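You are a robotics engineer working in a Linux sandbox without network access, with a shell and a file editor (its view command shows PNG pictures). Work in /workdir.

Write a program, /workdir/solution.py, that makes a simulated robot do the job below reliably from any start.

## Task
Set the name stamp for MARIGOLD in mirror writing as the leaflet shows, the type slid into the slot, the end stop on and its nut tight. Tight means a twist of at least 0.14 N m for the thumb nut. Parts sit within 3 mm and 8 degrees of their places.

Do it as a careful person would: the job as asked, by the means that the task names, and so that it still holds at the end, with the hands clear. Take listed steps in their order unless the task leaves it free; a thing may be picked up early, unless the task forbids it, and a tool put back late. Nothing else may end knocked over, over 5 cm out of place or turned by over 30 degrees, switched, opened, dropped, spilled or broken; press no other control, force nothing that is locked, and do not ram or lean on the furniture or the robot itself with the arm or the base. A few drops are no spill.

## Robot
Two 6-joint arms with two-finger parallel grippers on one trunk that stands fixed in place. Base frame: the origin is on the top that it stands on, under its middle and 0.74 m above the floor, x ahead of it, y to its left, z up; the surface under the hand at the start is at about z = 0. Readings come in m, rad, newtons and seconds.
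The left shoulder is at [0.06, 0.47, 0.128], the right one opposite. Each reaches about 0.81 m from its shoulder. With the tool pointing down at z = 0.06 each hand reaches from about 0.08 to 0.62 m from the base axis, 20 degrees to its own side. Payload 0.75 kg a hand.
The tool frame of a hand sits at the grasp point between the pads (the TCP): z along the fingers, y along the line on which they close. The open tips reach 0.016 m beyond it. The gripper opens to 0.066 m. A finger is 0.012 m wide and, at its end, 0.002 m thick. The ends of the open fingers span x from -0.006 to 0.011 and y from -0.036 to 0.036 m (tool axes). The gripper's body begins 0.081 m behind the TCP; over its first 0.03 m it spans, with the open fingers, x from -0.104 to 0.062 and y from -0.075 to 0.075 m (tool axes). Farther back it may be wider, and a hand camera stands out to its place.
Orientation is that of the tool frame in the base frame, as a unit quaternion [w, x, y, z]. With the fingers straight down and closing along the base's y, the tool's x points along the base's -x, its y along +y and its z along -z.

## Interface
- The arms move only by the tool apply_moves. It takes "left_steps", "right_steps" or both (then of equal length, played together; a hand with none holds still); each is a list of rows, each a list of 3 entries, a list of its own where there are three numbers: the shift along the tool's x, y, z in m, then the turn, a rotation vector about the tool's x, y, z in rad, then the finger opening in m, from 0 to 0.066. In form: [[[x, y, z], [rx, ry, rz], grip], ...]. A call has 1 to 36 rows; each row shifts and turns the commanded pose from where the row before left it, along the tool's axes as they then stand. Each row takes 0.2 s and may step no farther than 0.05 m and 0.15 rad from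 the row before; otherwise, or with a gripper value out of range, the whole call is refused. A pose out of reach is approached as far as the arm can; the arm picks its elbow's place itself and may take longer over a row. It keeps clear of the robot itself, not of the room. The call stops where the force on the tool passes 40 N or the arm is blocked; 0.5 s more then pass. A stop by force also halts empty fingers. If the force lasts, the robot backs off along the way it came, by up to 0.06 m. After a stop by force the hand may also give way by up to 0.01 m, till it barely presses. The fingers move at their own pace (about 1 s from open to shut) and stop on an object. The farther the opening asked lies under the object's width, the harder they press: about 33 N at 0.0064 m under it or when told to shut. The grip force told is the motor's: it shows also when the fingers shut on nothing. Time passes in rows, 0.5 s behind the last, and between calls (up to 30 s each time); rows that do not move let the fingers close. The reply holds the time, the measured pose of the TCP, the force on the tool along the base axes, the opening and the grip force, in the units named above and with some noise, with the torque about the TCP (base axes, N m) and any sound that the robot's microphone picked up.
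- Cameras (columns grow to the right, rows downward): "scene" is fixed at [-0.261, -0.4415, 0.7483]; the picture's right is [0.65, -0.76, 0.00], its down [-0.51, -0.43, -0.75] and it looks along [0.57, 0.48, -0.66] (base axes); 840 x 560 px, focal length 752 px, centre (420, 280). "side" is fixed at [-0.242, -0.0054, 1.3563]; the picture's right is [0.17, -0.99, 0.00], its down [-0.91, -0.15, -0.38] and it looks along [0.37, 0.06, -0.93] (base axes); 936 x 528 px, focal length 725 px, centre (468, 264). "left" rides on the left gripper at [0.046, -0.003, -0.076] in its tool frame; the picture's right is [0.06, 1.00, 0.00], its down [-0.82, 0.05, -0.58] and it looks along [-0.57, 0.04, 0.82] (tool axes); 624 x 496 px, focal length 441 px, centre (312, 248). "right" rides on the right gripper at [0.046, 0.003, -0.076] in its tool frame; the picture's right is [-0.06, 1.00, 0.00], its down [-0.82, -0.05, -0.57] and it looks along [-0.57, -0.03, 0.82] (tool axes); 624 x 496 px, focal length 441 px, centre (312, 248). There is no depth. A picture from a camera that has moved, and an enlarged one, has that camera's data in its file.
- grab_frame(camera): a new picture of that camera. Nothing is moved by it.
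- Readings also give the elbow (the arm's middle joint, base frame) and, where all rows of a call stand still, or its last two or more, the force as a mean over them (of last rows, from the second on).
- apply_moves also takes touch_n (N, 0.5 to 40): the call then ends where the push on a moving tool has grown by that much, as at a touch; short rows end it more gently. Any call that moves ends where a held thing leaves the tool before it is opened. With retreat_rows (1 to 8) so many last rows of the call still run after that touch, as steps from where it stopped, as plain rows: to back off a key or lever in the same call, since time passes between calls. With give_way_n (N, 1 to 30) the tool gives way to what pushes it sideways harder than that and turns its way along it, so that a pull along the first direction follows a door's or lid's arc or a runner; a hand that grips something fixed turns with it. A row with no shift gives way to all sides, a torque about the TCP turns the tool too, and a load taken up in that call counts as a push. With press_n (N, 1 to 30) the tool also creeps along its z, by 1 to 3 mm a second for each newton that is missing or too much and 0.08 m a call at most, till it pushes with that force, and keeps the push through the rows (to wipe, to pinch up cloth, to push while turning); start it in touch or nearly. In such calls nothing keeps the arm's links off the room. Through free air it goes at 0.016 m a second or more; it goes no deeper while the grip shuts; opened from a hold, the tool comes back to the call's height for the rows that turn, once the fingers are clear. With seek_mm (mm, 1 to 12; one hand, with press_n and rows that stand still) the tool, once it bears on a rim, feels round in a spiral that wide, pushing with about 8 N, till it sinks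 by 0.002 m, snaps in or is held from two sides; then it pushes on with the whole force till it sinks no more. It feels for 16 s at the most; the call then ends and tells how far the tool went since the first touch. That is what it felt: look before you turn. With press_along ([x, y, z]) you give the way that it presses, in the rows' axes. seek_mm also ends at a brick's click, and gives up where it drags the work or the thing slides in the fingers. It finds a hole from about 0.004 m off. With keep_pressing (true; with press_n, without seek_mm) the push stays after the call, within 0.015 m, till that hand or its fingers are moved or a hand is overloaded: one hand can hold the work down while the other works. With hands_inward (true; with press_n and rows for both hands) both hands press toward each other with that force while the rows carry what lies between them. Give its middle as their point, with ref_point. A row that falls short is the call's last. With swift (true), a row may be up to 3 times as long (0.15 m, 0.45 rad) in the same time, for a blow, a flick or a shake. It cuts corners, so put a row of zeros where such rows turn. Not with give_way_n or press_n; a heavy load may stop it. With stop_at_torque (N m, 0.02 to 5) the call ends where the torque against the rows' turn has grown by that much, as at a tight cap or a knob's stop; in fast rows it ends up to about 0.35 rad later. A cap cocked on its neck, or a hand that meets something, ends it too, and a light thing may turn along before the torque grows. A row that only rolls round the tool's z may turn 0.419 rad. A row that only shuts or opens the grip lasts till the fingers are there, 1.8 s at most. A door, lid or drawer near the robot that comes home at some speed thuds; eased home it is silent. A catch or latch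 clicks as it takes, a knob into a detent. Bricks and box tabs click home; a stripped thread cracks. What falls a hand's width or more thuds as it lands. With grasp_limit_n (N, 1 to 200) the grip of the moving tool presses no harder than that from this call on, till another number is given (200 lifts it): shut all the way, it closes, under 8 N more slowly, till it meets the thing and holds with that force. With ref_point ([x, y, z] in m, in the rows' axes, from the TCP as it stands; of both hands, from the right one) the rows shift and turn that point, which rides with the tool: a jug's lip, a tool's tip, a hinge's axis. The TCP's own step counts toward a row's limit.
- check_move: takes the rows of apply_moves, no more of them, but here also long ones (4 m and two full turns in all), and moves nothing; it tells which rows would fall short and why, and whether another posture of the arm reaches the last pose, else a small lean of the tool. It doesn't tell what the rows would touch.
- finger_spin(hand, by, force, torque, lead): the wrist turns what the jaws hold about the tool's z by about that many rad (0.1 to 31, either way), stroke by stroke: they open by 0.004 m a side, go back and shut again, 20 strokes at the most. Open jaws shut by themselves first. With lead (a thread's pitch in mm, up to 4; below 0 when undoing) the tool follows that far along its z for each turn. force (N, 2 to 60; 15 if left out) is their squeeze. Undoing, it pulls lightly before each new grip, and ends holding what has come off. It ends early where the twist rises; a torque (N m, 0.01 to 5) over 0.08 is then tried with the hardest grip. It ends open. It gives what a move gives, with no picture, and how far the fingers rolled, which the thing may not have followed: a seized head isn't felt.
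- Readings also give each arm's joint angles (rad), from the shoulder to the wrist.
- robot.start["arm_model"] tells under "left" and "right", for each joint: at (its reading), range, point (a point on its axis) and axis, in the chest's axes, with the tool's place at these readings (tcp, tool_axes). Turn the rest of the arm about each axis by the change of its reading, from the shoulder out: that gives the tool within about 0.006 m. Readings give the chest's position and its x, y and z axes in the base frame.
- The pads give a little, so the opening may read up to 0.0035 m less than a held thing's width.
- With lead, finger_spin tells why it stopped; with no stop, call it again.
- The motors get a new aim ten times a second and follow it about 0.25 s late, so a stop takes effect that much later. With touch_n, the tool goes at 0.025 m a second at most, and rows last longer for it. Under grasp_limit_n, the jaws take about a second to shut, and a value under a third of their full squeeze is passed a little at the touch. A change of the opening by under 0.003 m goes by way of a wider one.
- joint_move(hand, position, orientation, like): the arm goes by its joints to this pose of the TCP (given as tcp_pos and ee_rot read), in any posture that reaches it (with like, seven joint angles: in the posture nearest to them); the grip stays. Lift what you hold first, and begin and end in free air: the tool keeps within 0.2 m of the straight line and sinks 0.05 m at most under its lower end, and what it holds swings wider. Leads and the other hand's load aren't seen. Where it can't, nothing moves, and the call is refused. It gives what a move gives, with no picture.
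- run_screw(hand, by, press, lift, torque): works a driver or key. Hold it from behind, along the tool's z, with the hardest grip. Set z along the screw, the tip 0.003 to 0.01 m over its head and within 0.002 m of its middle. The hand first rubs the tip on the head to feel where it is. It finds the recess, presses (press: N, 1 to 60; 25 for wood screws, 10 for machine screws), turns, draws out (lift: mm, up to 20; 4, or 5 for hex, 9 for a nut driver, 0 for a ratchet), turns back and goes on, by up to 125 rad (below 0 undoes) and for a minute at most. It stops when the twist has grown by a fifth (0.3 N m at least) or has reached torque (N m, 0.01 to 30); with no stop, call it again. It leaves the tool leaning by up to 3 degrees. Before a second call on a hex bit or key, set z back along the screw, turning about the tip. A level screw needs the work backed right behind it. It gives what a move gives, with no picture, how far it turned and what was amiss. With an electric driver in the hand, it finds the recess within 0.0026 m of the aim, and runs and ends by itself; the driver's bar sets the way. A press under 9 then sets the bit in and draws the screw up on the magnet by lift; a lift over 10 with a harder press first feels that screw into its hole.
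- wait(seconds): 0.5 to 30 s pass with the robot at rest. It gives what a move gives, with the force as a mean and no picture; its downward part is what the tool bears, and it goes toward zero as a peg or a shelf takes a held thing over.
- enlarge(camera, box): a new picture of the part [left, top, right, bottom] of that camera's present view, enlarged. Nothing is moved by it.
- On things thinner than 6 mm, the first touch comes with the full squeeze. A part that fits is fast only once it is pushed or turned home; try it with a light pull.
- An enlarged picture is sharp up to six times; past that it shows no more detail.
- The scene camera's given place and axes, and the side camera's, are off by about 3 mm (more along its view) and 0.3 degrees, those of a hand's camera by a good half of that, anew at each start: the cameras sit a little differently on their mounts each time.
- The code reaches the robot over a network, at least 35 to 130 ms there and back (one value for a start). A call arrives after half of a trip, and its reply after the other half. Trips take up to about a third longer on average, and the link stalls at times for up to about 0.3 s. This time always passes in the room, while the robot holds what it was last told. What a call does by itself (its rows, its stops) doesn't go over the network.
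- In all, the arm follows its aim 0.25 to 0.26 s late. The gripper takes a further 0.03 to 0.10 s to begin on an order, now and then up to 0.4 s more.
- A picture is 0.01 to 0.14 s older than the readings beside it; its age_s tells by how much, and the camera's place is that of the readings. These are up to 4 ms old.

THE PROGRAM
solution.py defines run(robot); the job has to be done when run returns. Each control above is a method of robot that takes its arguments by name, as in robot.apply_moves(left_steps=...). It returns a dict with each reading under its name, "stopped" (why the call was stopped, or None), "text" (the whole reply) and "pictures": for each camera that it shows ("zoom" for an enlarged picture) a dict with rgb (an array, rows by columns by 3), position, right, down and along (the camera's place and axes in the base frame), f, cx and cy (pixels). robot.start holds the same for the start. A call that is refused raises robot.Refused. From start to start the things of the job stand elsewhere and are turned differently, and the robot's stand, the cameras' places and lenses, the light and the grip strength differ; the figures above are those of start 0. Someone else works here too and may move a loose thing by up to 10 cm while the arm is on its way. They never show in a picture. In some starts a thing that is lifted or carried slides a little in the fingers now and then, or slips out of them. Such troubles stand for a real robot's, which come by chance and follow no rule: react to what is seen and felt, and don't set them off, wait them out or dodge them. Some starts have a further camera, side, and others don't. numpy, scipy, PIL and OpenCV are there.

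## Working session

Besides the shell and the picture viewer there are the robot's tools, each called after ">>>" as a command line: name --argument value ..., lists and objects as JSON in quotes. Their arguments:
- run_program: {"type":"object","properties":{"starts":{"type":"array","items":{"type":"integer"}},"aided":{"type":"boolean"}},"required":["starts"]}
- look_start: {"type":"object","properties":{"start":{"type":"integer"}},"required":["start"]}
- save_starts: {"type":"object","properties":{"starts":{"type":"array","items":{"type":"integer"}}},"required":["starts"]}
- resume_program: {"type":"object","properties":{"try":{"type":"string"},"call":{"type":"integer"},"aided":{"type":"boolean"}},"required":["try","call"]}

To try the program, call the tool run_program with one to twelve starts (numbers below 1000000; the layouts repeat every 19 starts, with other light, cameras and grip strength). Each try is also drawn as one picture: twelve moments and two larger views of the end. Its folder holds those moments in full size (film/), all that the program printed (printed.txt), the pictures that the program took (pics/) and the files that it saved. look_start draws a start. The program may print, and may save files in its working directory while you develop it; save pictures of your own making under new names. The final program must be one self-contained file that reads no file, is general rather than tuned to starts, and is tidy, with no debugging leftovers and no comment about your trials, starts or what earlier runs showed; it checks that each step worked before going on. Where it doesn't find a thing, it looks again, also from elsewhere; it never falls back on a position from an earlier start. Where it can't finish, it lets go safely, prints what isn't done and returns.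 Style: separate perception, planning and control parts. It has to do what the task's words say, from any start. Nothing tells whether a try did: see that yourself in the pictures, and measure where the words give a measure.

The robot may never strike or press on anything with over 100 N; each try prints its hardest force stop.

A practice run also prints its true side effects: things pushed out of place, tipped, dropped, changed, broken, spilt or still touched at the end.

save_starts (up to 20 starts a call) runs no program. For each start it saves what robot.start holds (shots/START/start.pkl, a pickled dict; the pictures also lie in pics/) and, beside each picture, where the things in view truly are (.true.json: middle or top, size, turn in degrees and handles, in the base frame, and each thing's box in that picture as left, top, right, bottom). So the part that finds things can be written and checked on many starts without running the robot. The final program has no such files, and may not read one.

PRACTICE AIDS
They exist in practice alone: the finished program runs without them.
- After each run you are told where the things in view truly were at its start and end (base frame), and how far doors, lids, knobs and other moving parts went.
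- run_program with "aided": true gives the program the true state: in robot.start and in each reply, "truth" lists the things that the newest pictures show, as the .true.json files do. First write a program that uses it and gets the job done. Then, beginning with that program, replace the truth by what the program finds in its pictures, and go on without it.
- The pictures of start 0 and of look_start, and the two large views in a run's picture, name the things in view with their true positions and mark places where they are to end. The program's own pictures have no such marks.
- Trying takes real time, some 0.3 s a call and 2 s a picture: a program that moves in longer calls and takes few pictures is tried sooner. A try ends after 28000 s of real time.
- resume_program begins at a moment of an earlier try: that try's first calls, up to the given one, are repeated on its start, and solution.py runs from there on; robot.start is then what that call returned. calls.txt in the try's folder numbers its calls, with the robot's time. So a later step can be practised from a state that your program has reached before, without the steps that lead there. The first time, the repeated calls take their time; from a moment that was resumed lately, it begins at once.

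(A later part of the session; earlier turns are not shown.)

```bash
cd /workdir; sed -n 900,1450p solution.py
```

```text
    def margin(self, angles):
        """How far the joints are from their stops, from a stretched arm and from a straight wrist."""
        _, shoulder, elbow, forearm, wrist, roll = angles * self.signs
        return min(1.2 - shoulder, shoulder + 0.4, elbow - 0.42, 3.0 - elbow, 2.2 - abs(forearm),
                   wrist - 0.25, 2.17 - wrist, 3.02 - abs(roll))


class Calibration:
    """What the readings miss: each joint's offset and give, and each camera's seat, fitted to views of the holder."""

    SPREAD = np.r_[0.012, 0.03, 0.03, 0.04, 0.04, 0.04, 1e-4, 0.002, 0.002, 0.015, 0.005, 1e-4, [1.5] * 3, [0.003] * 3]
    HOLDER_SPREAD = np.array([15, 15, 4 * DEG])

    def __init__(self, linkages, mounts):
        self.linkages, self.mounts = linkages, mounts
        self.start_from(np.eye(4))

    def start_from(self, holder):
        """Forget all views and begin with a rough pose of the holder."""
        self.first = np.r_[np.zeros(2 * len(self.SPREAD)), holder[:2, 3], heading(holder)]
        self.values, self.views = self.first.copy(), []

    @property
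    def holder(self):
        return upright(*self.values[-3:])

    def span(self, side):
        return np.arange(len(self.SPREAD)) + SIDES.index(side) * len(self.SPREAD)

    def bias(self, side, angles):
        values = self.values[self.span(side)]
        return values[:6] + values[6:12] * self.linkages[side].weight(angles)

    def tool(self, side, angles):
        """Where the tool truly is at these readings."""
        return self.linkages[side].tool(angles + self.bias(side, angles))

    def mount(self, side):
        return displaced(self.mounts[side], self.values[self.span(side)][12:])

    def readings(self, side, tool):
        """What the joints read when the tool truly has this pose."""
        angles = self.linkages[side].solve(tool)
        return angles - self.bias(side, angles)

    def add(self, side, angles, camera, fit):
        """Take in one more view of the holder and fit everything anew."""
        lever = np.eye(6)
        lever[:3, 3:] = np.cross(np.eye(3), fit.pose[:3, 3] - camera[:3, 3]).T
        covariance = 3 * np.linalg.inv(fit.information + 1e-3 * np.eye(6)) + lever @ np.diag([0.2 ** 2] * 3 + [0.0012 ** 2] * 3) @ lever.T
        weight = self.linkages[side].weight(angles)
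        self.views.append((side, angles, weight, inverse(camera) @ fit.pose, np.linalg.inv(covariance)))
        for iteration in range(3):
            self.improve(tolerant=iteration > 0)

    def improve(self, tolerant):
        prior = 1 / np.square(np.r_[self.SPREAD, self.SPREAD, self.HOLDER_SPREAD])
        normal, gradient = np.diag(prior), prior * (self.first - self.values)
        for side, angles, weight, seen, information in self.views:
            span, linkage = self.span(side), self.linkages[side]
            angles = angles + self.values[span[:6]] + self.values[span[6:12]] * weight
            tool = linkage.tool(angles)
            camera = tool @ self.mount(side)
            holder = camera @ seen
            joints = linkage.jacobian(angles, holder[:3, 3])
            jacobian = np.zeros((6, len(self.values)))
            jacobian[:, span[:12]] = np.hstack([joints, joints * weight])
            jacobian[:3, span[12:15]] = jacobian[3:, span[15:]] = tool[:3, :3]
            jacobian[:3, span[15:]] = np.cross(tool[:3, :3].T, holder[:3, 3] - camera[:3, 3]).T
            jacobian[(0, 1, 5), (-3, -2, -1)] = -1
            error = difference(self.holder, holder)
            if tolerant:
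                information = information / (1 + error @ information @ error / 20)
            normal += jacobian.T @ information @ jacobian
            gradient += jacobian.T @ information @ error
        self.values += np.linalg.solve(normal, gradient)


def finger_corners(opening):
    """For each finger the corners of its blade and of its root, in tool axes."""
    blade = [(x, y, 15.5) for x in (-2, 8.5) for y in (0, 2)] + [(x, y, -45) for x in (-21, 25.5) for y in (4.5, 22)]
    root = [(x, y, z) for x in (-21, 24) for y in (4.5, 22) for z in (-43, -60)]
    return [(np.array(part) + (0, opening / 2, 0)) * (1, side, 1) for side in (1, -1) for part in (blade, root)]


def hand_spheres(opening):
    """Spheres (x, y, z, radius) that fill the hand, in tool axes."""
    finger = [(0, 1, 13.5, 2.5), (6, 1, 13.5, 2.5), (-1.5, 2, 7, 3.5), (7.5, 2, 7, 3.5), (-3, 3.5, -1, 4.5), (9, 3.5, -1, 4.5),
              (-5, 6, -12, 6), (3, 6, -12, 6), (11, 6, -12, 6), (-8, 9, -27, 8), (13, 9, -27, 8),
              (-11, 13, -46, 12), (15, 13, -46, 12), (-11, 13, -68, 13), (15, 13, -68, 13)]
    spheres = [(x, side * (y + opening / 2), z, radius) for x, y, z, radius in finger for side in (1, -1)]
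    spheres += [(x, y, -102, 24) for x in (-12, 12) for y in (-54, -20, 20, 54)]
    spheres += [(51, 0, -83, 14), (-48, 0, -112, 22), (-84, 0, -115, 28), (0, 0, -140, 32), (0, 0, -172, 32), (0, 0, -200, 36)]
    return np.array(spheres, float)



# ======================================================================================
# Planning
# ======================================================================================

Grasp = namedtuple("Grasp", "hold width crosswise cost")
Pick = namedtuple("Pick", "thing side grasp opening goal cost")
Load = namedtuple("Load", "shape width seat")
APPROACH, LIFT, RELEASE = 45.0, 42.0, 11.0
ENTRY, UNDER_LIPS, OVERSHOOT = 72.0, 28.0, 6.0


def pointing(yaw, tilt):
    """The tool pointing down, its camera away from the yaw direction, then leant toward its camera by tilt."""
    return about_z(yaw) @ POINTING_DOWN @ about_y(tilt)


def in_slot(along, height=0.0):
    return pose((along, 0, SLOT_FLOOR + height))


def backed(tool, length=APPROACH):
    return tool @ pose((0, 0, -length))


def grasps(shape, tilts):
    """Ways to hold a shape, with the tool's pose given in the shape's frame; a ledge limits the tilt on some sides."""
    tip, lengthwise, crosswise = FINGERTIP, [about_z(0), about_z(np.pi)], [about_z(np.pi / 2), about_z(-np.pi / 2)]
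    top_to_bottom = [about_x(np.pi / 2), about_x(-np.pi / 2)]
    if shape is NUT:
        sides, tip = [([about_z(yaw * DEG) for yaw in range(0, 360, 20)], 2 * NUT_RADIUS, shape.middle, 180)], (0, 0, tip[2] - 2)
    elif shape is STOP:
        sides = [(lengthwise, 2 * STOP_SIDE, (-26, 0, 9.5), 180), (crosswise, STOP_BLOCK + STOP_END, (-26.5, 0, 9.5), 60),
                 (top_to_bottom, STOP_TOP, (-26, 0, STOP_TOP / 2), 180)]
    else:
        height = BLANK_TOP if shape is BLANK else LETTER_TOP - 0.5
        sides = [(lengthwise, 2 * BODY, (shift, 0, 12.5), 65) for shift in (0, 2.5, -2.5)]
        sides += [(crosswise, shape.width, (0, 0, 12.5), 180), (top_to_bottom, height, (0, 0, height / 2), 180)]
    return [Grasp(pose(point) @ turn @ pointing(0, tilt * DEG) @ pose(np.negative(tip)), width, turns is crosswise,
                  0.2 * (0 < abs(point[0]) < 5))
            for turns, width, point, limit in sides for turn in turns for tilt in tilts if abs(tilt) <= limit]


def overhang(shape, hold):
    """How far the fingers stand out over a piece's front face (-x), below the top of its neighbour."""
    blade = transform(hold, finger_corners(0)[0][::2])
    fronts = [np.interp(LETTER_FACE, edge[:, 2], edge[:, 0]) for edge in (blade[::2], blade[1::2])]
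    return -min(*fronts, *blade[:2, 0]) - shape.width / 2


class Planner:
    """Chooses grasps, views and routes that the arms reach and that touch nothing."""

    def __init__(self, scene, calibration):
        self.scene, self.calibration = scene, calibration

    def posture(self, side, tool, margin=0.0):
        """The joint readings for a tool pose, or None where the arm can't take it."""
        angles = self.calibration.readings(side, tool)
        return angles if self.calibration.linkages[side].margin(angles) >= margin else None

    def clearance(self, side, angles, opening, load=None, ignore=()):
        """The least room between the arm, with what it holds, and everything round it."""
        linkage = self.calibration.linkages[side]
        tool, joints, _ = linkage.frames(angles + self.calibration.bias(side, angles))
        spheres = hand_spheres(opening)
        points = [transform(tool, spheres[:, :3]), np.linspace(joints[3], joints[2], 6)[1:]]
        radii = [spheres[:, 3], np.full(5, 36)]
        if load:
            points.append(transform(tool @ load.seat, load.shape.corners))
            radii.append(np.zeros(len(load.shape.corners)))
        points, radii = np.vstack(points), np.concatenate(radii)
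        x, y, z = points.T
        leaflet = np.min([self.scene.backdrop_at(y + shift * (radii + 10)) for shift in (-1, 0, 1)], axis=0)
        gaps = [np.where(radii > 5, z, z + 10), leaflet + self.scene.LEAFLET_LEAN * z - x, np.hypot(x, y) - Scene.TRUNK]
        gaps += [np.maximum(np.hypot(x - stand_x, y - stand_y) - radius, z - 1.2 * radius) for stand_x, stand_y, radius in Scene.STANDS]
        least = (np.min(gaps, axis=0) - radii).min()
        low = z - radii < 75
        if low.any():
            points, radii = points[low], radii[low]
            for thing in self.scene.fixed + self.scene.loose:
                if thing not in ignore and distance(thing.middle, tool[:3, 3]) < 200 + thing.shape.size[0] / 2:
                    least = min(least, (thing.gap(points) - radii).min())
        return least

    def room(self, side, tools, opening, ignore=(), margin=0.04):
        """The least clearance over some tool poses; none at all where one is out of reach."""
        postures = [self.posture(side, tool, margin) for tool in tools]
        if any(angles is None for angles in postures) or np.ptp(postures, axis=0).max() > 2:
            return -np.inf
        return min(self.clearance(side, angles, opening, ignore=ignore) for angles in postures)

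    def route(self, side, start, goal, opening, load=None):
        """Postures to pass on the way from one posture to another: as low a way as is clear."""
        linkage = self.calibration.linkages[side]
        needed = min(16, *(self.clearance(side, angles, opening, load) - 1 for angles in (start, goal)))
        ends = [linkage.tool(angles) for angles in (start, goal)]
        best, most = [goal], -np.inf
        for detour, height in product((False, True), (0, 20, 45, 80, 130)):
            level = min(end[2, 3] for end in ends) + height
            stops = [linkage.solve(raised(end, max(0, level - end[2, 3]))) for end in ends]
            if detour:
                middle = linkage.solve(pose((250, 0.45 * linkage.shoulder[1], level + 30)) @ pointing(0, 0))
                stops.insert(1, np.r_[middle[:5], (start[5] + goal[5]) / 2])
            stops = [start] + [stop for stop in stops if linkage.margin(stop) > -0.05] + [goal]
            least = np.inf
            for a, b in chain(stops):
                steps = int(distance(linkage.tool(a)[:3, 3], linkage.tool(b)[:3, 3]) / 15 + np.abs(a - b).max() / 0.15) + 1
                for angles in np.linspace(a, b, steps + 1)[1:]:
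                    least = min(least, self.clearance(side, angles, opening, load))
                    if least < min(most, needed):
                        break
            if least >= needed:
                return stops[1:]
            if least > most:
                best, most = stops[1:], least
        return best

    def view(self, side, now, target, reach, yaw=None, tilt=10 * DEG, row=-0.3):
        """A posture from which the hand's camera sees a target, reach away, above the fingertips in its picture."""
        sight = transform(self.calibration.mount(side), reach * np.array([0, np.sin(row), np.cos(row)]))
        options = []
        for turn, lean in product(np.arange(0, 360, 15) * DEG, np.arange(-30, 46, 7.5) * DEG):
            angles = self.posture(side, pose(target) @ pointing(turn, lean) @ pose(-sight), 0.05)
            if angles is not None:
                away = 0.15 * np.abs(angles - now).max() if yaw is None else abs(wrapped(turn - yaw))
                options.append((away + abs(lean - tilt), angles))
        options.sort(key=lambda option: option[0])
        return next((angles for _, angles in options if self.clearance(side, angles, 66) > 22), None)

    # ---- what it costs to take a thing with a grasp, and to set it at a goal with it

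    def stretch(self, side, tool):
        """The cost of working at a pose with the elbow nearly straight, where the arm is hard to steer."""
        return 5 * max(0, 1.0 - self.calibration.readings(side, tool)[2])

    def taking(self, side, thing, grasp):
        """How awkward it is to take a thing so, and the opening to come with."""
        tool = thing.pose @ grasp.hold
        if tool[2, 2] > -0.5 or transform(tool, np.vstack(finger_corners(grasp.width + 11)))[:, 2].min() < 2.5:
            return np.inf, None
        way = [tool, backed(tool, APPROACH / 2), backed(tool), raised(tool, LIFT)]
        ignore = self.scene.fixed if thing in self.scene.set else [thing]
        for spare, needed, cost in ((24, 8, 0), (17, 5.5, 0.9), (11, 3.5, 1.6), (8, 0.5, 4), (6, -3, 12)):
            room = self.room(side, way, grasp.width + spare, ignore)
            if room > needed:
                cost += max(0, 12 - room) / 6 + (np.arccos(-tool[2, 2]) / (25 * DEG)) ** 2 + 0.5 * self.stretch(side, tool)
                return cost, grasp.width + spare
            if room < -12:
                break
        return np.inf, None

    def slide_end(self, side, hold, start, end):
        """How far toward the end the arm can slide a piece that it holds so."""
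        reached = start
        for along in np.linspace(start, end, 8):
            tool = self.scene.holder.pose @ in_slot(along) @ hold
            if self.room(side, [tool, backed(tool)], 2 * BODY + RELEASE, self.scene.fixed) < 5:
                break
            reached = along
        return reached

    def sliding(self, side, grasp, goal, shape, start, home):
        hold = goal @ grasp.hold
        reached = start if grasp.crosswise else self.slide_end(side, hold, start, home - OVERSHOOT)
        if reached > home - 1:
            return 2.0 if reached < min(start - 20, UNDER_LIPS) else np.inf
        return 0.4 * max(0, overhang(shape, hold)) if self.scene.set else 0.0

    def lowering(self, side, grasp, place, ignore=()):
        tool = place @ grasp.hold
        if tool[2, 2] > -0.5:
            return np.inf
        room = self.room(side, [tool, backed(tool), raised(tool, LIFT)], grasp.width + RELEASE, ignore)
        if room < 3:
            return np.inf
        return max(0, 12 - room) / 6 + 0.3 * (np.arccos(-tool[2, 2]) / (25 * DEG)) ** 2 + self.stretch(side, tool)

    def entering(self, side, grasp, goal, shape, home):
        cost = self.lowering(side, grasp, self.scene.holder.pose @ in_slot(ENTRY) @ goal, self.scene.fixed)
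        return cost + self.sliding(side, grasp, goal, shape, ENTRY, home) if np.isfinite(cost) else cost

    def free_spots(self, shape, ignore=()):
        """Places on the mat between the arms that have room round them, the best first."""
        spots = plane_grid((110, -200), (300, 201), 20, 0).reshape(-1, 3)
        room = np.min([thing.gap(spots) for thing in self.scene.fixed + self.scene.loose if thing not in ignore], axis=0)
        merit = np.minimum(room - shape.size[0] / 2, 45) - 0.1 * distance(spots, (190, 0, 0))
        chosen = []
        for spot in spots[np.argsort(-merit)]:
            if len(chosen) < 4 and all(distance(spot, other) > 60 for other in chosen):
                chosen.append(spot)
        return chosen

    def ferry_goals(self, shape, ignore=(), fallen=False):
        """Poses on the mat with their costs; what has fallen over may be let go leaning, or on its side for a start."""
        turns = [(np.eye(4), 0.0)]
        if fallen:
            leans = [(np.eye(4), 0.0)] + [(lean(sign * 12 * DEG), 1.5) for lean in (about_x, about_y) for sign in (1, -1)]
            turns = [(rest @ lean, 12 * round(1 - rest[2, 2]) + cost) for rest in shape.rests for lean, cost in leans]
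        places = [(shape.grounded(turn), cost) for turn, cost in turns]
        yaw = heading(self.scene.holder.pose)
        goals = [(upright(*spot[:2], yaw + turn) @ place, cost + 0.3 * rank) for rank, spot in enumerate(self.free_spots(shape, ignore))
                 for turn in np.arange(-150, 181, 30) * DEG for place, cost in places]
        return [(place, cost + self.misfit(shape, place)) for place, cost in goals]

    def misfit(self, shape, place):
        """How badly a thing on the mat is turned: standing, it should face along the slot; lying, point at a shoulder."""
        if abs(place[2, 2]) > 0.7:
            return 0.5 * abs(wrapped(heading(place) - heading(self.scene.holder.pose), max(shape.symmetry, np.pi)))
        ways = [linkage.shoulder - place[:3, 3] for linkage in self.calibration.linkages.values()]
        return 4 * min(abs(wrapped(np.arctan2(way[1], way[0]) - np.arctan2(place[1, 2], place[0, 2]))) for way in ways)

    def stroke(self, side):
        """The posture for turning the nut, at the start of the longest clear roll of the wrist, and that roll."""
        tool = self.scene.holder.pose @ in_slot(STUD, STOP_PLATE) @ grasps(NUT, [0])[0].hold
        angles, sign = self.calibration.readings(side, tool), self.calibration.linkages[side].signs[5]
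        rolls = np.linspace(-2.85, 2.85, 39)
        postures = np.c_[np.tile(angles[:5], (len(rolls), 1)), sign * rolls]
        clear = [self.calibration.linkages[side].margin(posture) > 0.1
                 and self.clearance(side, posture, 30, ignore=self.scene.fixed) > 8 for posture in postures]
        labels, count = ndimage.label(clear)
        if not count:
            return None, 0.0
        longest = np.nonzero(labels == 1 + np.bincount(labels)[1:].argmax())[0]
        return postures[longest[0]], np.ptp(rolls[longest])

    def best_pick(self, things, tilts, goals, setting, avoid=()):
        """The cheapest way to take one of the things and to set it at one of the goals (pose, cost), or None."""
        options = []
        for thing, side in product(things, SIDES):
            for grasp in grasps(thing.shape, tilts):
                cost, opening = self.taking(side, thing, grasp)
                cost += grasp.cost + 2 * sum(side == other.side and np.allclose(grasp.hold, other.grasp.hold, atol=0.2) for other in avoid)
                options += [Pick(thing, side, grasp, opening, goal, cost + extra) for goal, extra in goals if opening]
        best = None
        for pick in sorted(options, key=lambda option: option.cost):
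            if best and pick.cost >= best.cost:
                break
            cost = pick.cost + setting(pick.side, pick.grasp, pick.goal)
            if cost < (best.cost if best else np.inf):
                best = pick._replace(cost=cost)
        return best


# ======================================================================================
# Control
# ======================================================================================

JOINT_READINGS = [0, 1, 3, 4, 5, 6]


class Mishap(Exception):
    """A move was stopped or can't be made, or the hand lost what it held."""


class OutOfReach(Mishap):
    """The arm can't go all the way."""


class Link:
    """The robot's calls, with the newest readings kept."""

    def __init__(self, robot):
        self.robot, self.readings = robot, dict(robot.start)

    def call(self, name, **arguments):
        try:
            reply = getattr(self.robot, name)(**arguments)
        except self.robot.Refused as refusal:
            raise Mishap(str(refusal)) from refusal
        self.readings.update({key: value for key, value in reply.items() if key.startswith(SIDES)})
        return reply

    def angles(self, side):
        return np.array(self.readings[side + "_joint angles"])[JOINT_READINGS]

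    def frame(self, camera):
        return self.call("grab_frame", camera=camera)["pictures"][camera]


class Stiction:
    """How far each joint rests behind its aim: a sag under its load, and friction against its last move."""

    TYPICAL = np.array([[0, 0, 2.6, 0], [-1, -2.5, 2, 1.7], [0, -1.8, 7, 0], [0, -8, 2, 3], [0, 0, 3.5, 0], [0, 0, 3, 0]]) / 1000
    SPREAD = np.array([[1, 0, 1, 0], [2, 0.5, 2, 0.3], [2, 0.5, 1.5, 0], [1, 3, 1, 1], [1, 3, 1, 1], [1, 0, 1, 0]]) / 1000
    NOISE = 0.005

    def __init__(self, linkage):
        self.linkage, self.values = linkage, self.TYPICAL.copy()
        self.covariance = np.array([np.diag(row ** 2) for row in self.SPREAD])

    def terms(self, angles, way):
        weight = self.linkage.weight(angles)
        return np.c_[np.ones(6), weight, way * np.ones(6), way * np.abs(weight)]

    def lag(self, angles, way):
        """Aim minus angle for joints that last moved in these ways (-1 to 1)."""
        return (self.terms(angles, way) * self.values).sum(1)

    def way(self, angles, aim):
        middle = self.lag(angles, 0)
        return np.clip((aim - angles - middle) / np.maximum(self.lag(angles, 1) - middle, 0.001), -1, 1)

    def learn(self, angles, way, aim):
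        surprise = np.clip(aim - angles - self.lag(angles, way), -0.015, 0.015)
        for joint, terms in enumerate(self.terms(angles, way)):
            if way[joint]:
                spread = self.covariance[joint] @ terms
                gain = spread / (terms @ spread + self.NOISE ** 2)
                self.values[joint] += gain * surprise[joint]
                self.covariance[joint] -= np.outer(gain, spread)


class Arm:
    """Moves one arm. Its joints stick, so each is aimed past its goal by the lag that it shows."""

    EASE = np.array([0.004, 0.004, 0.005, 0.012, 0.012, 0.012])

    def __init__(self, link, side, calibration):
        self.link, self.side, self.calibration = link, side, calibration
        self.linkage = calibration.linkages[side]
        self.stiction = Stiction(self.linkage)
        self.aim, self.grip, self.load = self.angles, min(self.opening, 66.0), None

    @property
    def angles(self):
        return self.link.angles(self.side)

    @property
    def tool(self):
        return self.calibration.tool(self.side, self.angles)

    @property
    def opening(self):
        return 1000 * self.link.readings[self.side + "_opening"]

    @property
    def holding(self):
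        return self.load is not None and self.opening > self.load.width - 4.5

    @property
    def twist(self):
        """How hard the hand twists what it holds about the tool's z (N m)."""
        return -self.tool[:3, 2] @ self.link.readings[self.side + "_moment"]

    def reaches(self, angles):
        return self.linkage.margin(angles) > min(0, self.linkage.margin(self.angles)) - 0.06

    def look(self):
        data = self.link.frame(self.side)
        tool = self.tool
        picture = Picture(data, tool @ self.calibration.mount(self.side))
        for corners in finger_corners(self.opening):
            picture.paint(picture.open, transform(tool, corners), 0, 7)
        return picture

    def swing(self, aim):
        """Aim the joints at a posture; unlike rows, this doesn't depend on where they were aimed before."""
        tool = self.linkage.tool(aim)
        x, y, z, w = Rotation.from_matrix(tool[:3, :3]).as_quat().tolist()
        reply = self.link.call("joint_move", hand=self.side, position=(tool[:3, 3] / 1000).tolist(), orientation=[w, x, y, z],
                               like=np.insert(aim, 2, 0).tolist())
        self.aim = self.angles if reply["stopped"] else aim

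    def relax(self):
        """Aim the arm afresh where it stands, so that it pushes on nothing and errors of the rows don't add up."""
        with suppress(Mishap):
            self.swing(self.angles + self.stiction.lag(self.angles, 0))

    def send(self, steps, aim, **limits):
        """Send one call of rows that ends at an aim."""
        rows = [[(step[:3] / 1000).tolist(), step[3:].tolist(), self.grip / 1000] for step in steps]
        reply = self.link.call("apply_moves", **{self.side + "_steps": rows}, **limits)
        if reply["stopped"] or "out of reach" in reply["text"]:
            self.aim = self.angles
            self.relax()
            raise Mishap(reply["stopped"]) if reply["stopped"] else OutOfReach("a row fell short")
        self.aim = aim
        if self.load and not self.holding:
            raise Mishap("the hand is empty")

    def play(self, aims, grip=None, **limits):
        """Send a row, or as many as it takes, for each of the aims."""
        self.grip = self.grip if grip is None else float(np.clip(grip, 0, 66))
        steps, ends = [], []
        for start, end in chain([self.aim] + list(aims)):
            count = 1
            while True:
                tools = [self.linkage.tool(aim) for aim in np.linspace(start, end, count + 1)]
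                parts = np.array([difference(inverse(a) @ b, np.eye(4)) for a, b in chain(tools)])
                if distance(parts[:, :3], 0).max() < 49 and distance(parts[:, 3:], 0).max() < 0.148:
                    break
                count += 1
            steps.extend(parts)
            ends.extend(np.linspace(start, end, count + 1)[1:])
        for first in range(0, len(steps), 36):
            self.send(steps[first:first + 36], ends[first:first + 36][-1], **limits)

    def roll(self, angle, pace=0.4, **limits):
        """Turn the last joint alone, by an angle about the tool's z."""
        count = int(abs(angle) / pace) + 1
        steps = [np.r_[np.zeros(5), angle / count]] * count + [np.zeros(6)]
        self.send(steps, self.aim + np.r_[np.zeros(5), angle * self.linkage.signs[5]], **limits)

    def follow(self, postures, speed, grip=None, free=False, **limits):
        """Pass through the postures at up to speed (mm a second), gently at both ends; free moves teach the lags."""
        postures = np.array([self.angles] + list(postures))
        if not self.reaches(postures[-1]):
            raise OutOfReach("the pose is out of reach")
        dense = np.vstack([postures[:1]] + [np.linspace(a, b, 2 + int(np.abs(a - b).max() / 0.05))[1:] for a, b in chain(postures)])
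        steps = np.array([difference(b, a) for a, b in chain([self.linkage.tool(angles) for angles in dense])])
        effort = np.maximum(distance(steps[:, :3], 0) / (0.2 * speed), distance(steps[:, 3:], 0) / 0.12)
        marks = np.r_[0, np.cumsum(effort + 1e-9)]
        count = int(np.ceil(marks[-1])) + 2
        paces = np.minimum(1, np.minimum(np.arange(count) + 1, count - np.arange(count)) / 2.5)
        path = np.array([np.interp(np.cumsum(paces) / paces.sum() * marks[-1], marks, column) for column in dense.T]).T
        way, run, aims = self.stiction.way(postures[0], self.aim), np.zeros(6), []
        for before, angles in chain(np.vstack([postures[:1], path])):
            moved = angles - before
            way = way + np.minimum(1, np.abs(moved) / 0.001) * (np.sign(moved) - way)
            run = np.where(run * moved < 0, 0, run) + moved
            aims.append(angles + self.stiction.lag(angles, way))
        self.play(aims + aims[-1:], grip, **limits)
        if free and self.angles[2] > 0.9:
            self.stiction.learn(self.angles, np.sign(run) * (np.abs(run) > 0.015), self.aim)

    def glide(self, tool, speed=50, **manner):
        """Move the tool along a straight line to a pose."""
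        start = self.tool
        step = difference(tool, start)
        shares = np.linspace(0, 1, 2 + int(np.linalg.norm(step[:3]) / 10))[1:]
        postures = [self.calibration.readings(self.side, displaced(start, share * step)) for share in shares]
        self.follow(np.unwrap([self.angles] + postures, axis=0)[1:], speed, **manner)

    def retreat(self, tool):
        """Glide through free air toward a pose, as far as the arm reaches."""
        step = difference(tool, self.tool)
        goals = [displaced(self.tool, share * step) for share in (1, 0.8, 0.6, 0.4, 0.2)]
        goals = [goal for goal in goals if self.reaches(self.calibration.readings(self.side, goal))]
        if goals:
            with suppress(OutOfReach):
                self.glide(goals[0], free=True)

    def rise(self, height):
        self.retreat(raised(self.tool, height))

    def withdraw(self):
        self.retreat(backed(self.tool))

    def nudge(self, error, point, scale):
        """One small correction of a point that rides with the tool; shoulder and elbow jerk, so they are spared."""
        angles = self.angles
        jacobian = scale @ self.linkage.jacobian(angles + self.calibration.bias(self.side, angles), point)
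        for joints in ((1, 0, 0, 1, 1, 1), (1, 1, 1, 1, 1, 1)):
```

```bash
cd /workdir; sed -n 1450,1760p solution.py
```

```text
        for joints in ((1, 0, 0, 1, 1, 1), (1, 1, 1, 1, 1, 1)):
            usable = jacobian * joints
            change = np.linalg.solve(usable.T @ usable + np.diag(0.25 / self.EASE ** 2), usable.T @ error)
            if np.abs(error - usable @ change).max() < 0.9:
                break
        way = np.sign(change)
        aim = way * np.maximum(way * (self.aim + 0.7 * change), way * (angles + change + self.stiction.lag(angles, 0.6 * way)))
        low, high = (angles + self.stiction.lag(angles, sign) + sign * (0.008 + np.abs(change)) for sign in (-1, 1))
        self.play([np.where(np.abs(change) < 0.0008, self.aim, np.clip(aim, low, high))] * 2)

    def settle(self, goal, seat, shifts, degrees, tries=8):
        """Bring the frame that sits so on the tool to the goal, within tolerances along and about the goal's axes.

        Returns the number of corrections made.
        """
        scale = np.kron(np.eye(2), goal[:3, :3].T) / np.r_[shifts, np.multiply(degrees, DEG)][:, None]
        for attempt in range(tries):
            error = scale @ difference(goal, self.tool @ seat)
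            if np.abs(error).max() <= 1:
                return attempt
            self.nudge(error, (self.tool @ seat)[:3, 3], scale)
        return tries

    def set_grip(self, grip):
        self.play([self.aim], grip)

    def shut_on(self, shape, place, grasp):
        """Shut the fingers on a thing, which centres it between them; where its width isn't felt, they open again."""
        planned, opening = inverse(grasp.hold), self.grip
        seat = displaced(planned, difference(inverse(self.tool) @ place, planned) * (1, 0, 1, 0, 1, 0))
        self.set_grip(0)
        if -3 < self.opening - grasp.width < 1.2:
            self.load = Load(shape, grasp.width, seat)
        else:
            self.set_grip(opening)
        return self.load is not None

    def let_go(self):
        self.load = None
        self.relax()
        self.set_grip(self.opening + RELEASE)


# ======================================================================================
# The job
# ======================================================================================

class Unfinished(Exception):
    """A step could not be done."""


class Workshop:
    """Both arms at the table: getting about, looking, and taking and setting down loose things."""

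    def __init__(self, robot):
        self.link, self.scene = Link(robot), Scene()
        linkages = {side: Linkage(side) for side in SIDES}
        mounts = {side: inverse(linkages[side].tool(self.link.angles(side))) @ Picture.stated_camera(robot.start["pictures"][side])
                  for side in SIDES}
        self.fixed_cameras = [name for name in robot.start["pictures"] if name not in SIDES]
        self.calibration = Calibration(linkages, mounts)
        self.scene.holder = Thing(HOLDER, self.calibration.holder)
        self.planner = Planner(self.scene, self.calibration)
        self.arms = {side: Arm(self.link, side, self.calibration) for side in SIDES}
        self.working, self.lost, self.tried_picks, self.overviews = None, None, [], []

    # ---- getting about

    def rest_posture(self, side):
        linkage = self.calibration.linkages[side]
        return linkage.solve(pose((320, 0.8 * linkage.shoulder[1], 230)) @ pointing(0, 0))

    def travel(self, arm, angles, grip=None):
        """Take an arm to a posture round everything, the other arm having made way."""
        if self.working is not arm:
            self.park()
        self.working = arm
        opening = max(arm.opening, grip or 0)
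        arm.relax()
        arm.follow(self.planner.route(arm.side, arm.angles, angles, opening, arm.load), 110 if arm.load else 170, grip, free=True)

    def move(self, arm, tool, grip=None):
        self.travel(arm, self.calibration.readings(arm.side, tool), grip)

    def park(self):
        """Take the arm that is at work, if one is, back to its rest."""
        if self.working:
            self.travel(self.working, self.rest_posture(self.working.side))
        self.working = None

    # ---- looking

    def note_holder(self, arm, picture, reach):
        """Find the holder in a hand's picture and improve the calibration with it."""
        wide = reach > 20
        guesses = [raised(guess, height) for guess in turned(self.calibration.holder, np.arange(-10, 11, 2.5) * DEG if wide else (0,))
                   for height in ((-20, -10, 0, 10, 20) if wide else (0,))]
        fit = locate(picture, HOLDER, guesses, reach, belief([reach] * 3, [reach / 4.4] * 3), self.scene.set, 1.3 if wide else 0.8)
        if fit.score < 0.7 or fit.seen < 0.08:
            return False
        self.calibration.add(arm.side, arm.angles, picture.camera, fit)
        self.scene.move_holder(self.calibration.holder)
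        picture.camera = arm.tool @ self.calibration.mount(arm.side)
        return True

    def look_at(self, arm, target, reach, **manner):
        angles = self.planner.view(arm.side, arm.angles, target, reach, **manner)
        if angles is None:
            return None
        with suppress(OutOfReach):
            self.travel(arm, angles, 66)
        return arm.look()

    def calibrate(self, arm):
        """Learn an arm's errors from views of the holder, from afar and then from close by; true if it showed in enough."""
        outward = -90 * DEG if arm.side == "left" else 90 * DEG
        views = ((0, 240, 0, 0), (60, 190, 100, 0), (-70, 150, 180, 15), (75, 140, 180, 10), (0, 280, 90, 25),
                 (-70, 150, 0, -15), (75, 140, 0, -10), (0, 200, -70, 0))
        good = 0
        for along, reach, yaw, tilt in views:
            target = transform(self.calibration.holder, (along, 0, SLOT_FLOOR))
            picture = self.look_at(arm, target, reach if good else 240, yaw=outward - np.sign(outward) * yaw * DEG, tilt=tilt * DEG)
            if picture and self.note_holder(arm, picture, 50 if good < 1 else 25 if good < 3 else 12):
                good += 1
                if good > 3:
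                    self.scene.note_floor(picture)
                    self.scene.note_things(picture)
        return good >= 4

    def inspect(self, arm, target, reach=290, tilt=20 * DEG, row=-0.2, yaw=None):
        picture = self.look_at(arm, target, reach, tilt=tilt, row=row, yaw=yaw)
        if picture:
            self.note_holder(arm, picture, 6)
            self.scene.note_floor(picture)
            self.scene.note_things(picture)
        return picture

    def survey(self, arm, least, yaw=None):
        """Look over what isn't known of an arm's half of the mat."""
        while (spot := self.scene.least_seen(np.sign(arm.linkage.shoulder[1]), least)) is not None:
            self.scene.mark(spot, 20 if self.inspect(arm, spot + (0, 0, 10), yaw=yaw) else 50, True)

    def overlook(self):
        """Add a picture of the mat from high above by each hand, from another side each time."""
        for arm in self.arms.values():
            middle = (300, 0.2 * arm.linkage.shoulder[1], 0)
            if picture := self.look_at(arm, middle, 400, yaw=len(self.overviews) * 50 * DEG):
                self.overviews.append(picture)
        self.park()

    def prepare(self):
        """Find the holder, learn the arms' errors on it and look over the mat; false where the holder isn't seen."""
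        for arm in self.arms.values():
            arm.swing(self.rest_posture(arm.side))
        pictures = [Picture(self.link.frame(name)) for name in self.fixed_cameras]
        for picture in pictures:
            self.scene.note_floor(picture)
        self.calibration.start_from(find_holder(pictures + self.overviews))
        self.scene.move_holder(self.calibration.holder)
        for arm in self.arms.values():
            if not self.calibrate(arm):
                self.overlook()
                return False
            self.survey(arm, 0.08)
        return True

    def look_round(self, spot):
        """Close, slanting pictures of a spot from three sides."""
        arm = self.arms["left" if spot[1] > 0 else "right"]
        pictures = [self.inspect(arm, spot, 185, -10 * DEG, -0.3, yaw * DEG) for yaw in (0, 120, 240)]
        return [picture for picture in pictures if picture]

    def look_for(self, shape, spot, radius, yaw=None):
        """Look anew round a spot for a thing that has gone from its place; it may have fallen over, or onto the holder."""
        known = list(self.scene.loose)
        self.scene.mark(spot, radius, False)
        for arm in sorted(self.arms.values(), key=lambda arm: arm is not self.working):
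            self.survey(arm, 0.02, yaw)
        new = [thing for thing in self.scene.loose if all(distance(thing.middle, other.middle) > 12 for other in known)]
        looks = []
        for place, reach in [(thing.middle, 22) for thing in new] + self.scene.suspects(spot, radius):
            looks.append((self.look_round(place), shape, place, reach))
            if self.scene.note_fallen(*looks[-1], leaning=False) and len(looks) >= len(new) and not self.scene.lacks(shape):
                return
        for look in looks[:5]:
            if self.scene.lacks(shape):
                self.scene.note_fallen(*look, leaning=True)

    def find(self, shape):
        """The loose things of a shape. What was lost is looked for first, and what is still missing then all over."""
        if self.lost:
            self.look_for(self.lost.shape, self.lost.middle, 130)
            self.lost = None
        for yaw in (None, 180 * DEG):
            if self.scene.lacks(shape):
                self.look_for(shape, self.scene.holder.middle, 700, yaw)
        if not self.scene.all_of(shape):
            raise Unfinished(f"the {shape.name} was not found")
        return self.scene.all_of(shape)

    def lose(self, thing):
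        self.scene.loose.remove(thing)
        self.lost = thing

    def holder_in(self, picture, others=()):
        """The holder's pose as a close picture shows it; this takes up what the calibration misses there."""
        expected = self.scene.holder.pose
        fit = locate(picture, HOLDER, [expected], 3, belief([1.5] * 3, [0.4] * 3), self.scene.set + list(others), 0.5)
        return fit.pose if fit.score > 0.7 and distance(fit.pose[:3, 3], expected[:3, 3]) < 4.5 else expected

    def note_load(self, arm, picture, others=(), lifted=True):
        """Measure how the held thing sits in the hand."""
        fit = find_held(picture, arm.load.shape, arm.tool, arm.load.seat, lifted, others)
        if fit.score < 0.55:
            raise Mishap(f"the {arm.load.shape.name} is not seen in the hand")
        arm.load = arm.load._replace(seat=inverse(arm.tool) @ fit.pose)
        return Thing(fit.shape, fit.pose, 1)

    # ---- taking and setting down

    def take(self, pick):
        """Grip a loose thing and lift it; false where it isn't there as thought, or the grip fails."""
        arm, thing = self.arms[pick.side], pick.thing
        self.tried_picks.append(pick)
        self.move(arm, backed(thing.pose @ pick.grasp.hold), pick.opening)
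        prior = belief((8, 8, 1), (0.3, 0.3, 5)) if thing.standing else belief((4, 4, 1), (2, 2, 4))
        picture = arm.look()
        fit = locate(picture, thing.shape, [thing.pose], 9, prior, self.scene.fixed)
        if fit.score < (0.72 if thing.standing else 0.55):
            self.lose(thing)
            return False
        read = read_closely(picture, fit, self.scene.fixed) if thing.standing and thing.shape in TYPE.values() else fit
        thing.shape, thing.pose = read.shape, read.pose
        if read is not fit:
            return False
        if not self.grip(arm, thing, pick.grasp):
            self.lose(thing)
            return False
        self.scene.loose.remove(thing)
        self.note_load(arm, arm.look(), lifted=False)
        arm.rise(LIFT)
        return True

    def grip(self, arm, thing, grasp, others=()):
        """From above a thing, go down round it and shut the fingers; where that fails, come up again."""
        shape, place, opening = thing.shape, thing.pose, arm.grip
        prior = belief((3, 3, 1), (0.5, 0.5, 3)) if thing.standing else belief((3, 3, 1), (2, 2, 3))
        arm.glide(backed(place @ grasp.hold, 17), free=True)
        for near in (False, True):
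            fit = locate(arm.look(), shape, [place], 4, prior, others, 0.5)
            if fit.score < (0.6 if thing.standing else 0.5):
                break
            place = fit.pose
            if not near:
                room = max(1, (opening - grasp.width) / 2 - 2.5)
                arm.settle(backed(place @ grasp.hold, 17) @ pose(FINGERTIP), pose(FINGERTIP), (4, room, 4), (4, 4, 4))
                arm.glide(place @ grasp.hold, 25)
                continue
            tolerance = ((0.7, 1.5, 1.5), (1.5, 1.2, 30)) if shape is NUT else ((1.5, 2, 2), (2.5, 2.5, 3))
            arm.settle(place @ grasp.hold @ pose(FINGERTIP), pose(FINGERTIP), *tolerance, 6)
            if arm.shut_on(shape, place, grasp):
                return True
        arm.withdraw()
        return False

    def put_down(self, arm, place):
        """Set what the hand holds on the mat, as near to a pose as it sits in the hand."""
        self.move(arm, raised(place, LIFT) @ inverse(arm.load.seat))
        with suppress(Mishap):
            self.note_load(arm, arm.look())
        arm.glide(raised(place, 5) @ inverse(arm.load.seat), free=True)
        arm.glide(raised(place, -1.5) @ inverse(arm.load.seat), 15)
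        self.lost = Thing(arm.load.shape, place)
        arm.let_go()
        arm.withdraw()

    def fetch(self, shape, tilts, goals, setting):
        """Take a thing so that it can be set at one of the goals; where it lies badly, it is first moved or stood up."""
        for _ in range(12):
            things = self.find(shape)
            fallen = [thing for thing in things if not thing.standing]
            pick = None if fallen else self.planner.best_pick(things, tilts, goals, setting, self.tried_picks)
            ferry = None if pick and pick.cost < 3.5 else self.planner.best_pick(
                fallen or things, range(-175, 181, 5) if fallen else range(-45, 46, 5),
                self.planner.ferry_goals(shape, fallen or things, bool(fallen)), self.planner.lowering, self.tried_picks)
            if ferry and (not pick or ferry.cost + 3 < pick.cost):
                if self.take(ferry):
                    self.put_down(self.arms[ferry.side], ferry.goal)
                    if not fallen:
                        self.scene.loose.append(self.lost)
                        self.lost = None
            elif not pick:
                self.lose((fallen or things)[0])
            elif self.take(pick):
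                return self.arms[pick.side], pick.goal
        raise Unfinished(f"the {shape.name} could not be taken")

    def recover(self):
        """After a mishap: get the hand up and empty."""
        arm = self.working
        if arm is None:
            return
        if arm.load and not arm.holding:
            self.lost, arm.load = Thing(arm.load.shape, arm.tool @ arm.load.seat), None
        if not arm.load and arm.grip == 0:
            arm.let_go()
        arm.rise(25)
        if arm.load:
            with suppress(Mishap):
                self.note_load(arm, arm.look())
            shape, grasp = arm.load.shape, Grasp(inverse(arm.load.seat), arm.load.width, False, 0)
```

```bash
cd /workdir; sed -n 1760,2032p solution.py
```

```text
            shape, grasp = arm.load.shape, Grasp(inverse(arm.load.seat), arm.load.width, False, 0)
            as_held = shape.grounded(pose(turn=difference(arm.tool @ arm.load.seat, np.eye(4))[3:]))
            goals = self.planner.ferry_goals(shape, fallen=True) + [(pose(spot) @ as_held, 30) for spot in self.planner.free_spots(shape)]
            self.put_down(arm, min(goals, key=lambda goal: goal[1] + self.planner.lowering(arm.side, grasp, goal[0]))[0])


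class Stamp(Workshop):
    """The steps of the leaflet."""

    # Readings of the twist (N m), which also hold the wrist's own friction: one that shows the nut to be tight,
    # one that does so where a weak grip reaches it three times, and one that shows the nut to bear on the end stop.
    TIGHT, JUST_TIGHT, SEATED = 0.24, 0.195, 0.13

    def __init__(self, robot):
        super().__init__(robot)
        self.seated, self.twists = False, []

    def persist(self, step):
        """Repeat a step, clearing up after each mishap, till it tells that it is done."""
        troubled = False
        for _ in range(14):
            try:
                if troubled:
                    self.recover()
                troubled = False
                if step():
                    self.tried_picks = []
                    return
            except Mishap:
                troubled = True
        raise Unfinished("the step failed again and again")

    def lower_into(self, arm, place, hover, point, shifts, degrees, swing=9):
        """Lower the held thing to its place in the holder's frame, a point of it lined up from the hover height on."""
        gripped = arm.load.seat

        def sight(others=()):
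            picture = arm.look()
            held = self.note_load(arm, picture, others)
            if abs(difference(arm.load.seat, gripped)[4]) > swing * DEG:
                raise Mishap(f"the {held.shape.name} has swung in the hand")
            return self.holder_in(picture, [held])

        self.move(arm, self.scene.holder.pose @ raised(place, hover + 20) @ inverse(arm.load.seat))
        for _ in range(4):
            holder = sight()
            arm.glide(holder @ raised(place, hover + 1) @ inverse(arm.load.seat), 30, free=True)
            for _ in range(3):
                holder = sight()
                if not arm.settle(holder @ raised(place, hover) @ pose(point), arm.load.seat @ pose(point), shifts, degrees, 5):
                    break
            arm.glide(holder @ raised(place, -2) @ inverse(arm.load.seat), 12)
            holder = sight([Thing(HOLDER, holder)])
            error = difference(inverse(holder) @ arm.tool @ arm.load.seat, place)
            if error[2] < 2.8 and distance(error[3:5], 0) < 4 * DEG:
                return holder
            arm.rise(hover + 12)
        raise Mishap(f"the {arm.load.shape.name} doesn't go down into the holder")

    def note_last(self, arm, nearest):
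        """Measure where along the slot the newest thing in the holder stands; if it doesn't stand there, it is lost."""
        picture, thing = arm.look(), self.scene.set[-1]
        holder = self.holder_in(picture)
        place = inverse(self.scene.holder.pose) @ thing.pose
        facing = about_z(np.pi * round(heading(place) / np.pi))
        starts = [holder @ in_slot(along) @ facing for along in np.arange(max(nearest, place[0, 3] - 8), max(nearest, place[0, 3]) + 9, 1.5)]
        others = [Thing(HOLDER, holder)] + self.scene.set[:-1]
        fit = best_fit(refine(picture, thing.shape, start, start, belief((2, 1, 1), (1, 1, 2), holder), others) for start in starts)
        place = inverse(holder) @ fit.pose
        if fit.score < 0.68 or place[2, 3] > SLOT_FLOOR + 3:
            self.lost = self.scene.set.pop()
            raise Mishap(f"the {thing.shape.name} is not seen standing in the holder")
        thing.pose = self.scene.holder.pose @ place
        return holder, place

    def turns_up_set(self, shape, first, last):
        """Whether a thing that was lost from sight stands in the slot between two places; then it counts as set."""
        for thing in self.find(shape):
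            place = inverse(self.scene.holder.pose) @ thing.pose
            if place[2, 2] > 0.98 and first < place[0, 3] < last and abs(place[1, 3]) < 3 and place[2, 3] < STUD_TOP + 3:
                self.scene.loose.remove(thing)
                self.scene.set.append(thing)
                return True
        return False

    def leave_in_holder(self, arm):
        self.scene.set.append(Thing(arm.load.shape, arm.tool @ arm.load.seat))
        arm.let_go()

    # ---- the type

    def slide(self, arm, holder, home):
        """Slide the held piece, which stands flat in the slot, toward its home; let go and note where it then is."""
        self.scene.set.pop()
        now = inverse(holder) @ arm.tool @ arm.load.seat
        hold = about_z(np.pi * round(heading(now) / np.pi)) @ inverse(arm.load.seat)
        end = self.planner.slide_end(arm.side, hold, now[0, 3], home - OVERSHOOT)
        inside = max(now[0, 3] - 40, end)
        with suppress(Mishap):
            for along, speed, push in ((inside, 16, 30), (min(inside, end + 20), 24, 24), (end, 15, 24)):
                arm.glide(holder @ in_slot(along, -1) @ hold, speed, touch_n=push)
        self.leave_in_holder(arm)
        arm.withdraw()
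        self.note_last(arm, home - 1)

    def enter(self, shape, home):
        """Stand a piece in the open end of the slot, grip it anew so that it stays flat, and slide it in."""
        goals = [(about_z(turn), 0) for turn in np.arange(0, 6, shape.symmetry)]
        arm, goal = self.fetch(shape, range(-35, 36, 5), goals, partial(self.planner.entering, shape=shape, home=home))
        self.lower_into(arm, in_slot(ENTRY) @ goal, 8.5, (0, 0, 0), (3, 0.8, 2.5), (1.5, 2, 1.5))
        grasp = Grasp(inverse(arm.load.seat), arm.load.width, False, 0)
        self.leave_in_holder(arm)
        holder, place = self.note_last(arm, LIPS_START)
        if arm.shut_on(shape, holder @ upright(*place[:2, 3], heading(place), SLOT_FLOOR), grasp):
            self.slide(arm, holder, home)
        else:
            arm.withdraw()

    def set_type(self, index):
        """Work toward having one piece of the row at home; true once it is."""
        shape = ROW[index]
        home = SLOT_END + sum(piece.width for piece in ROW[:index]) + shape.width / 2
        if len(self.scene.set) == index and not self.turns_up_set(shape, SLOT_END, LIPS_START + shape.width / 2 + 2):
            self.enter(shape, home)
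        thing = self.scene.set[index]
        place = inverse(self.scene.holder.pose) @ thing.pose
        if place[0, 3] < home + 1.6:
            return True
        sliding = partial(self.planner.sliding, shape=shape, start=place[0, 3], home=home)
        pick = self.planner.best_pick([thing], range(-35, 36, 5), [(about_z(heading(place)), 0)], sliding, self.tried_picks)
        if pick is None:
            raise Unfinished(f"the {shape.name} can't be reached in the slot")
        self.tried_picks.append(pick)
        arm = self.arms[pick.side]
        self.move(arm, backed(thing.pose @ pick.grasp.hold), pick.grasp.width + 16)
        holder, _ = self.note_last(arm, home - 1)
        if self.grip(arm, thing, pick.grasp, self.scene.fixed[:-1]):
            self.slide(arm, holder, home)
        return False

    # ---- the end stop and its nut

    def put_stop(self):
        place = in_slot(STUD - STOP_HOLE)

        def setting(side, grasp, goal):
            hole_in_view = grasp.hold[0, 0] < 0
            cost = self.planner.lowering(side, grasp, self.scene.holder.pose @ goal, self.scene.fixed)
            return cost if hole_in_view and not grasp.crosswise else np.inf

        arm, _ = self.fetch(STOP, range(-20, 21, 5), [(place, 0)], setting)
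        self.lower_into(arm, place, STUD_TOP - SLOT_FLOOR + 3, (STOP_HOLE, 0, 0), (0.6, 0.6, 2.2), (1.5, 1.5, 0.8))
        self.leave_in_holder(arm)
        arm.withdraw()
        self.note_last(arm, place[0, 3] - 2)
        return True

    def start_nut(self):
        """Set the nut on the stud and give it its first turn, pressing lightly."""
        strokes = {side: self.planner.stroke(side) for side in SIDES}
        arm, _ = self.fetch(NUT, [0], [(np.eye(4), 0)], lambda side, *_: 5.7 - strokes[side][1] if strokes[side][1] > 2 else np.inf)
        posture, turn = strokes[arm.side]
        yaw = heading(inverse(self.scene.holder.pose) @ arm.linkage.tool(posture) @ arm.load.seat)
        place = upright(STUD, 0, yaw, STUD_TOP)
        holder = self.lower_into(arm, place, 4, (0, 0, 0), (0.5, 0.5, 2.2), (1.5, 1.5, 8), 3.5)
        arm.glide(holder @ raised(place, -3.5) @ inverse(arm.load.seat), 12)
        self.scene.set.append(Thing(NUT, self.scene.holder.pose @ place))
        arm.load, self.seated, self.twists = None, False, []
        arm.roll(turn - abs(arm.aim[5] - posture[5]), 0.3)

    def regrip_nut(self, arm, posture):
        """Get the fingers round the nut at the start of a stroke and shut them; returns how high the nut stands."""
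        nut, opening = self.scene.set[-1], 2 * NUT_RADIUS + 12
        if distance(arm.tool[:3, 3], nut.middle) < 24:
            arm.set_grip(opening)
            arm.roll((posture[5] - arm.aim[5]) * arm.linkage.signs[5])
        else:
            self.move(arm, backed(self.calibration.tool(arm.side, posture), 35), opening)
        for _ in range(3):
            picture = arm.look()
            holder = self.holder_in(picture)
            height = nut.pose[2, 3]
            guesses = [holder @ pose((STUD, 0, height - step)) for step in (0, 1.5)]
            fit = locate(picture, NUT, guesses, 3, belief((0.7, 0.7, 2), (0.5, 0.5, 1)), [Thing(HOLDER, holder)], 0.4)
            if fit.score < 0.6:
                self.lost = self.scene.set.pop()
                raise Mishap("the nut is not seen on the stud")
            nut.pose = self.scene.holder.pose @ inverse(holder) @ fit.pose
            tips = pose((0, 0, FINGERTIP[2]))
            goal = pose(fit.pose[:3, 3] + (0, 0, 5.5)) @ pointing(heading(arm.tool) + np.pi, 0)
            if distance(goal[:3, 3], (arm.tool @ tips)[:3, 3]) > 9:
                arm.glide(backed(goal, FINGERTIP[2]), 25)
                continue
            arm.settle(goal, tips, (1, 1.2, 2.6), (1.5, 1.5, 30), 6)
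            break
        arm.set_grip(0)
        if abs(arm.opening - 2 * NUT_RADIUS + 1) > 2.5:
            raise Mishap("the fingers miss the nut")
        return nut.pose[2, 3]

    def run_down(self, arm, angle):
        """Turn the nut by an angle, or till it resists."""
        try:
            arm.roll(angle, 0.3, stop_at_torque=0.12)
        except Mishap:
            self.seated = True
            if arm.opening < NUT_RADIUS:
                raise

    def twist_home(self, arm):
        """Turn on in small steps, noting the most twist that the nut bears over two of them before the fingers slip."""
        readings = [0.0]
        self.twists.append(0.0)
        while len(readings) < 16 and self.twists[-1] < self.TIGHT:
            arm.roll(0.04)
            readings.append(arm.twist)
            self.twists[-1] = max(self.twists[-1], np.mean(readings[-2:]))
        self.seated = self.twists[-1] > self.SEATED

    @property
    def tight(self):
        return any(twist >= self.TIGHT for twist in self.twists) or sum(twist >= self.JUST_TIGHT for twist in self.twists) >= 3

    def tighten_nut(self):
        """Run the nut down, stroke by stroke, and twist it tight."""
        if self.scene.set[-1].shape is not NUT and not self.turns_up_set(NUT, STUD - 3, STUD + 3):
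            self.start_nut()
        arm = max(self.arms.values(), key=lambda arm: self.planner.stroke(arm.side)[1] + 3 * (arm is self.working and arm.grip == 0))
        posture, turn = self.planner.stroke(arm.side)
        for rolled in np.arange(turn, 110, turn):
            height = self.regrip_nut(arm, posture)
            if rolled > 38 and height > STUD_TOP - 2.5:
                seat = inverse(arm.tool) @ self.scene.set.pop().pose
                arm.load = Load(NUT, 2 * NUT_RADIUS, seat)
                raise Mishap("the nut doesn't take the thread")
            if self.seated:
                self.twist_home(arm)
            if self.tight:
                break
            if not self.seated:
                self.run_down(arm, turn - abs(arm.aim[5] - posture[5]))
        arm.let_go()
        arm.withdraw()
        if not self.tight:
            raise Unfinished("the nut doesn't get tight")
        if height > SLOT_FLOOR + STOP_PLATE + 3.5:
            raise Unfinished("the nut jams above the end stop")
        return True

    def leave(self):
        """Put down whatever is still held and take both hands away."""
        for _ in range(3):
            with suppress(Mishap):
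                if self.working and (self.working.load or self.working.grip == 0):
                    self.recover()
                self.park()
                return


def run(robot):
    stamp = Stamp(robot)
    steps = [("finding the parts", stamp.prepare)]
    steps += [(f"setting the {shape.name}", partial(stamp.set_type, index)) for index, shape in enumerate(ROW)]
    steps += [("putting on the end stop", stamp.put_stop), ("tightening the nut", stamp.tighten_nut)]
    for index, (_, step) in enumerate(steps):
        try:
            stamp.persist(step)
        except Exception as trouble:
            print(f"Stopped: {trouble}. Not done: {', '.join(name for name, _ in steps[index:])}.")
            break
    else:
        print("The stamp is set for MARIGOLD, the end stop is on and its nut is tight.")
    stamp.leave()
```

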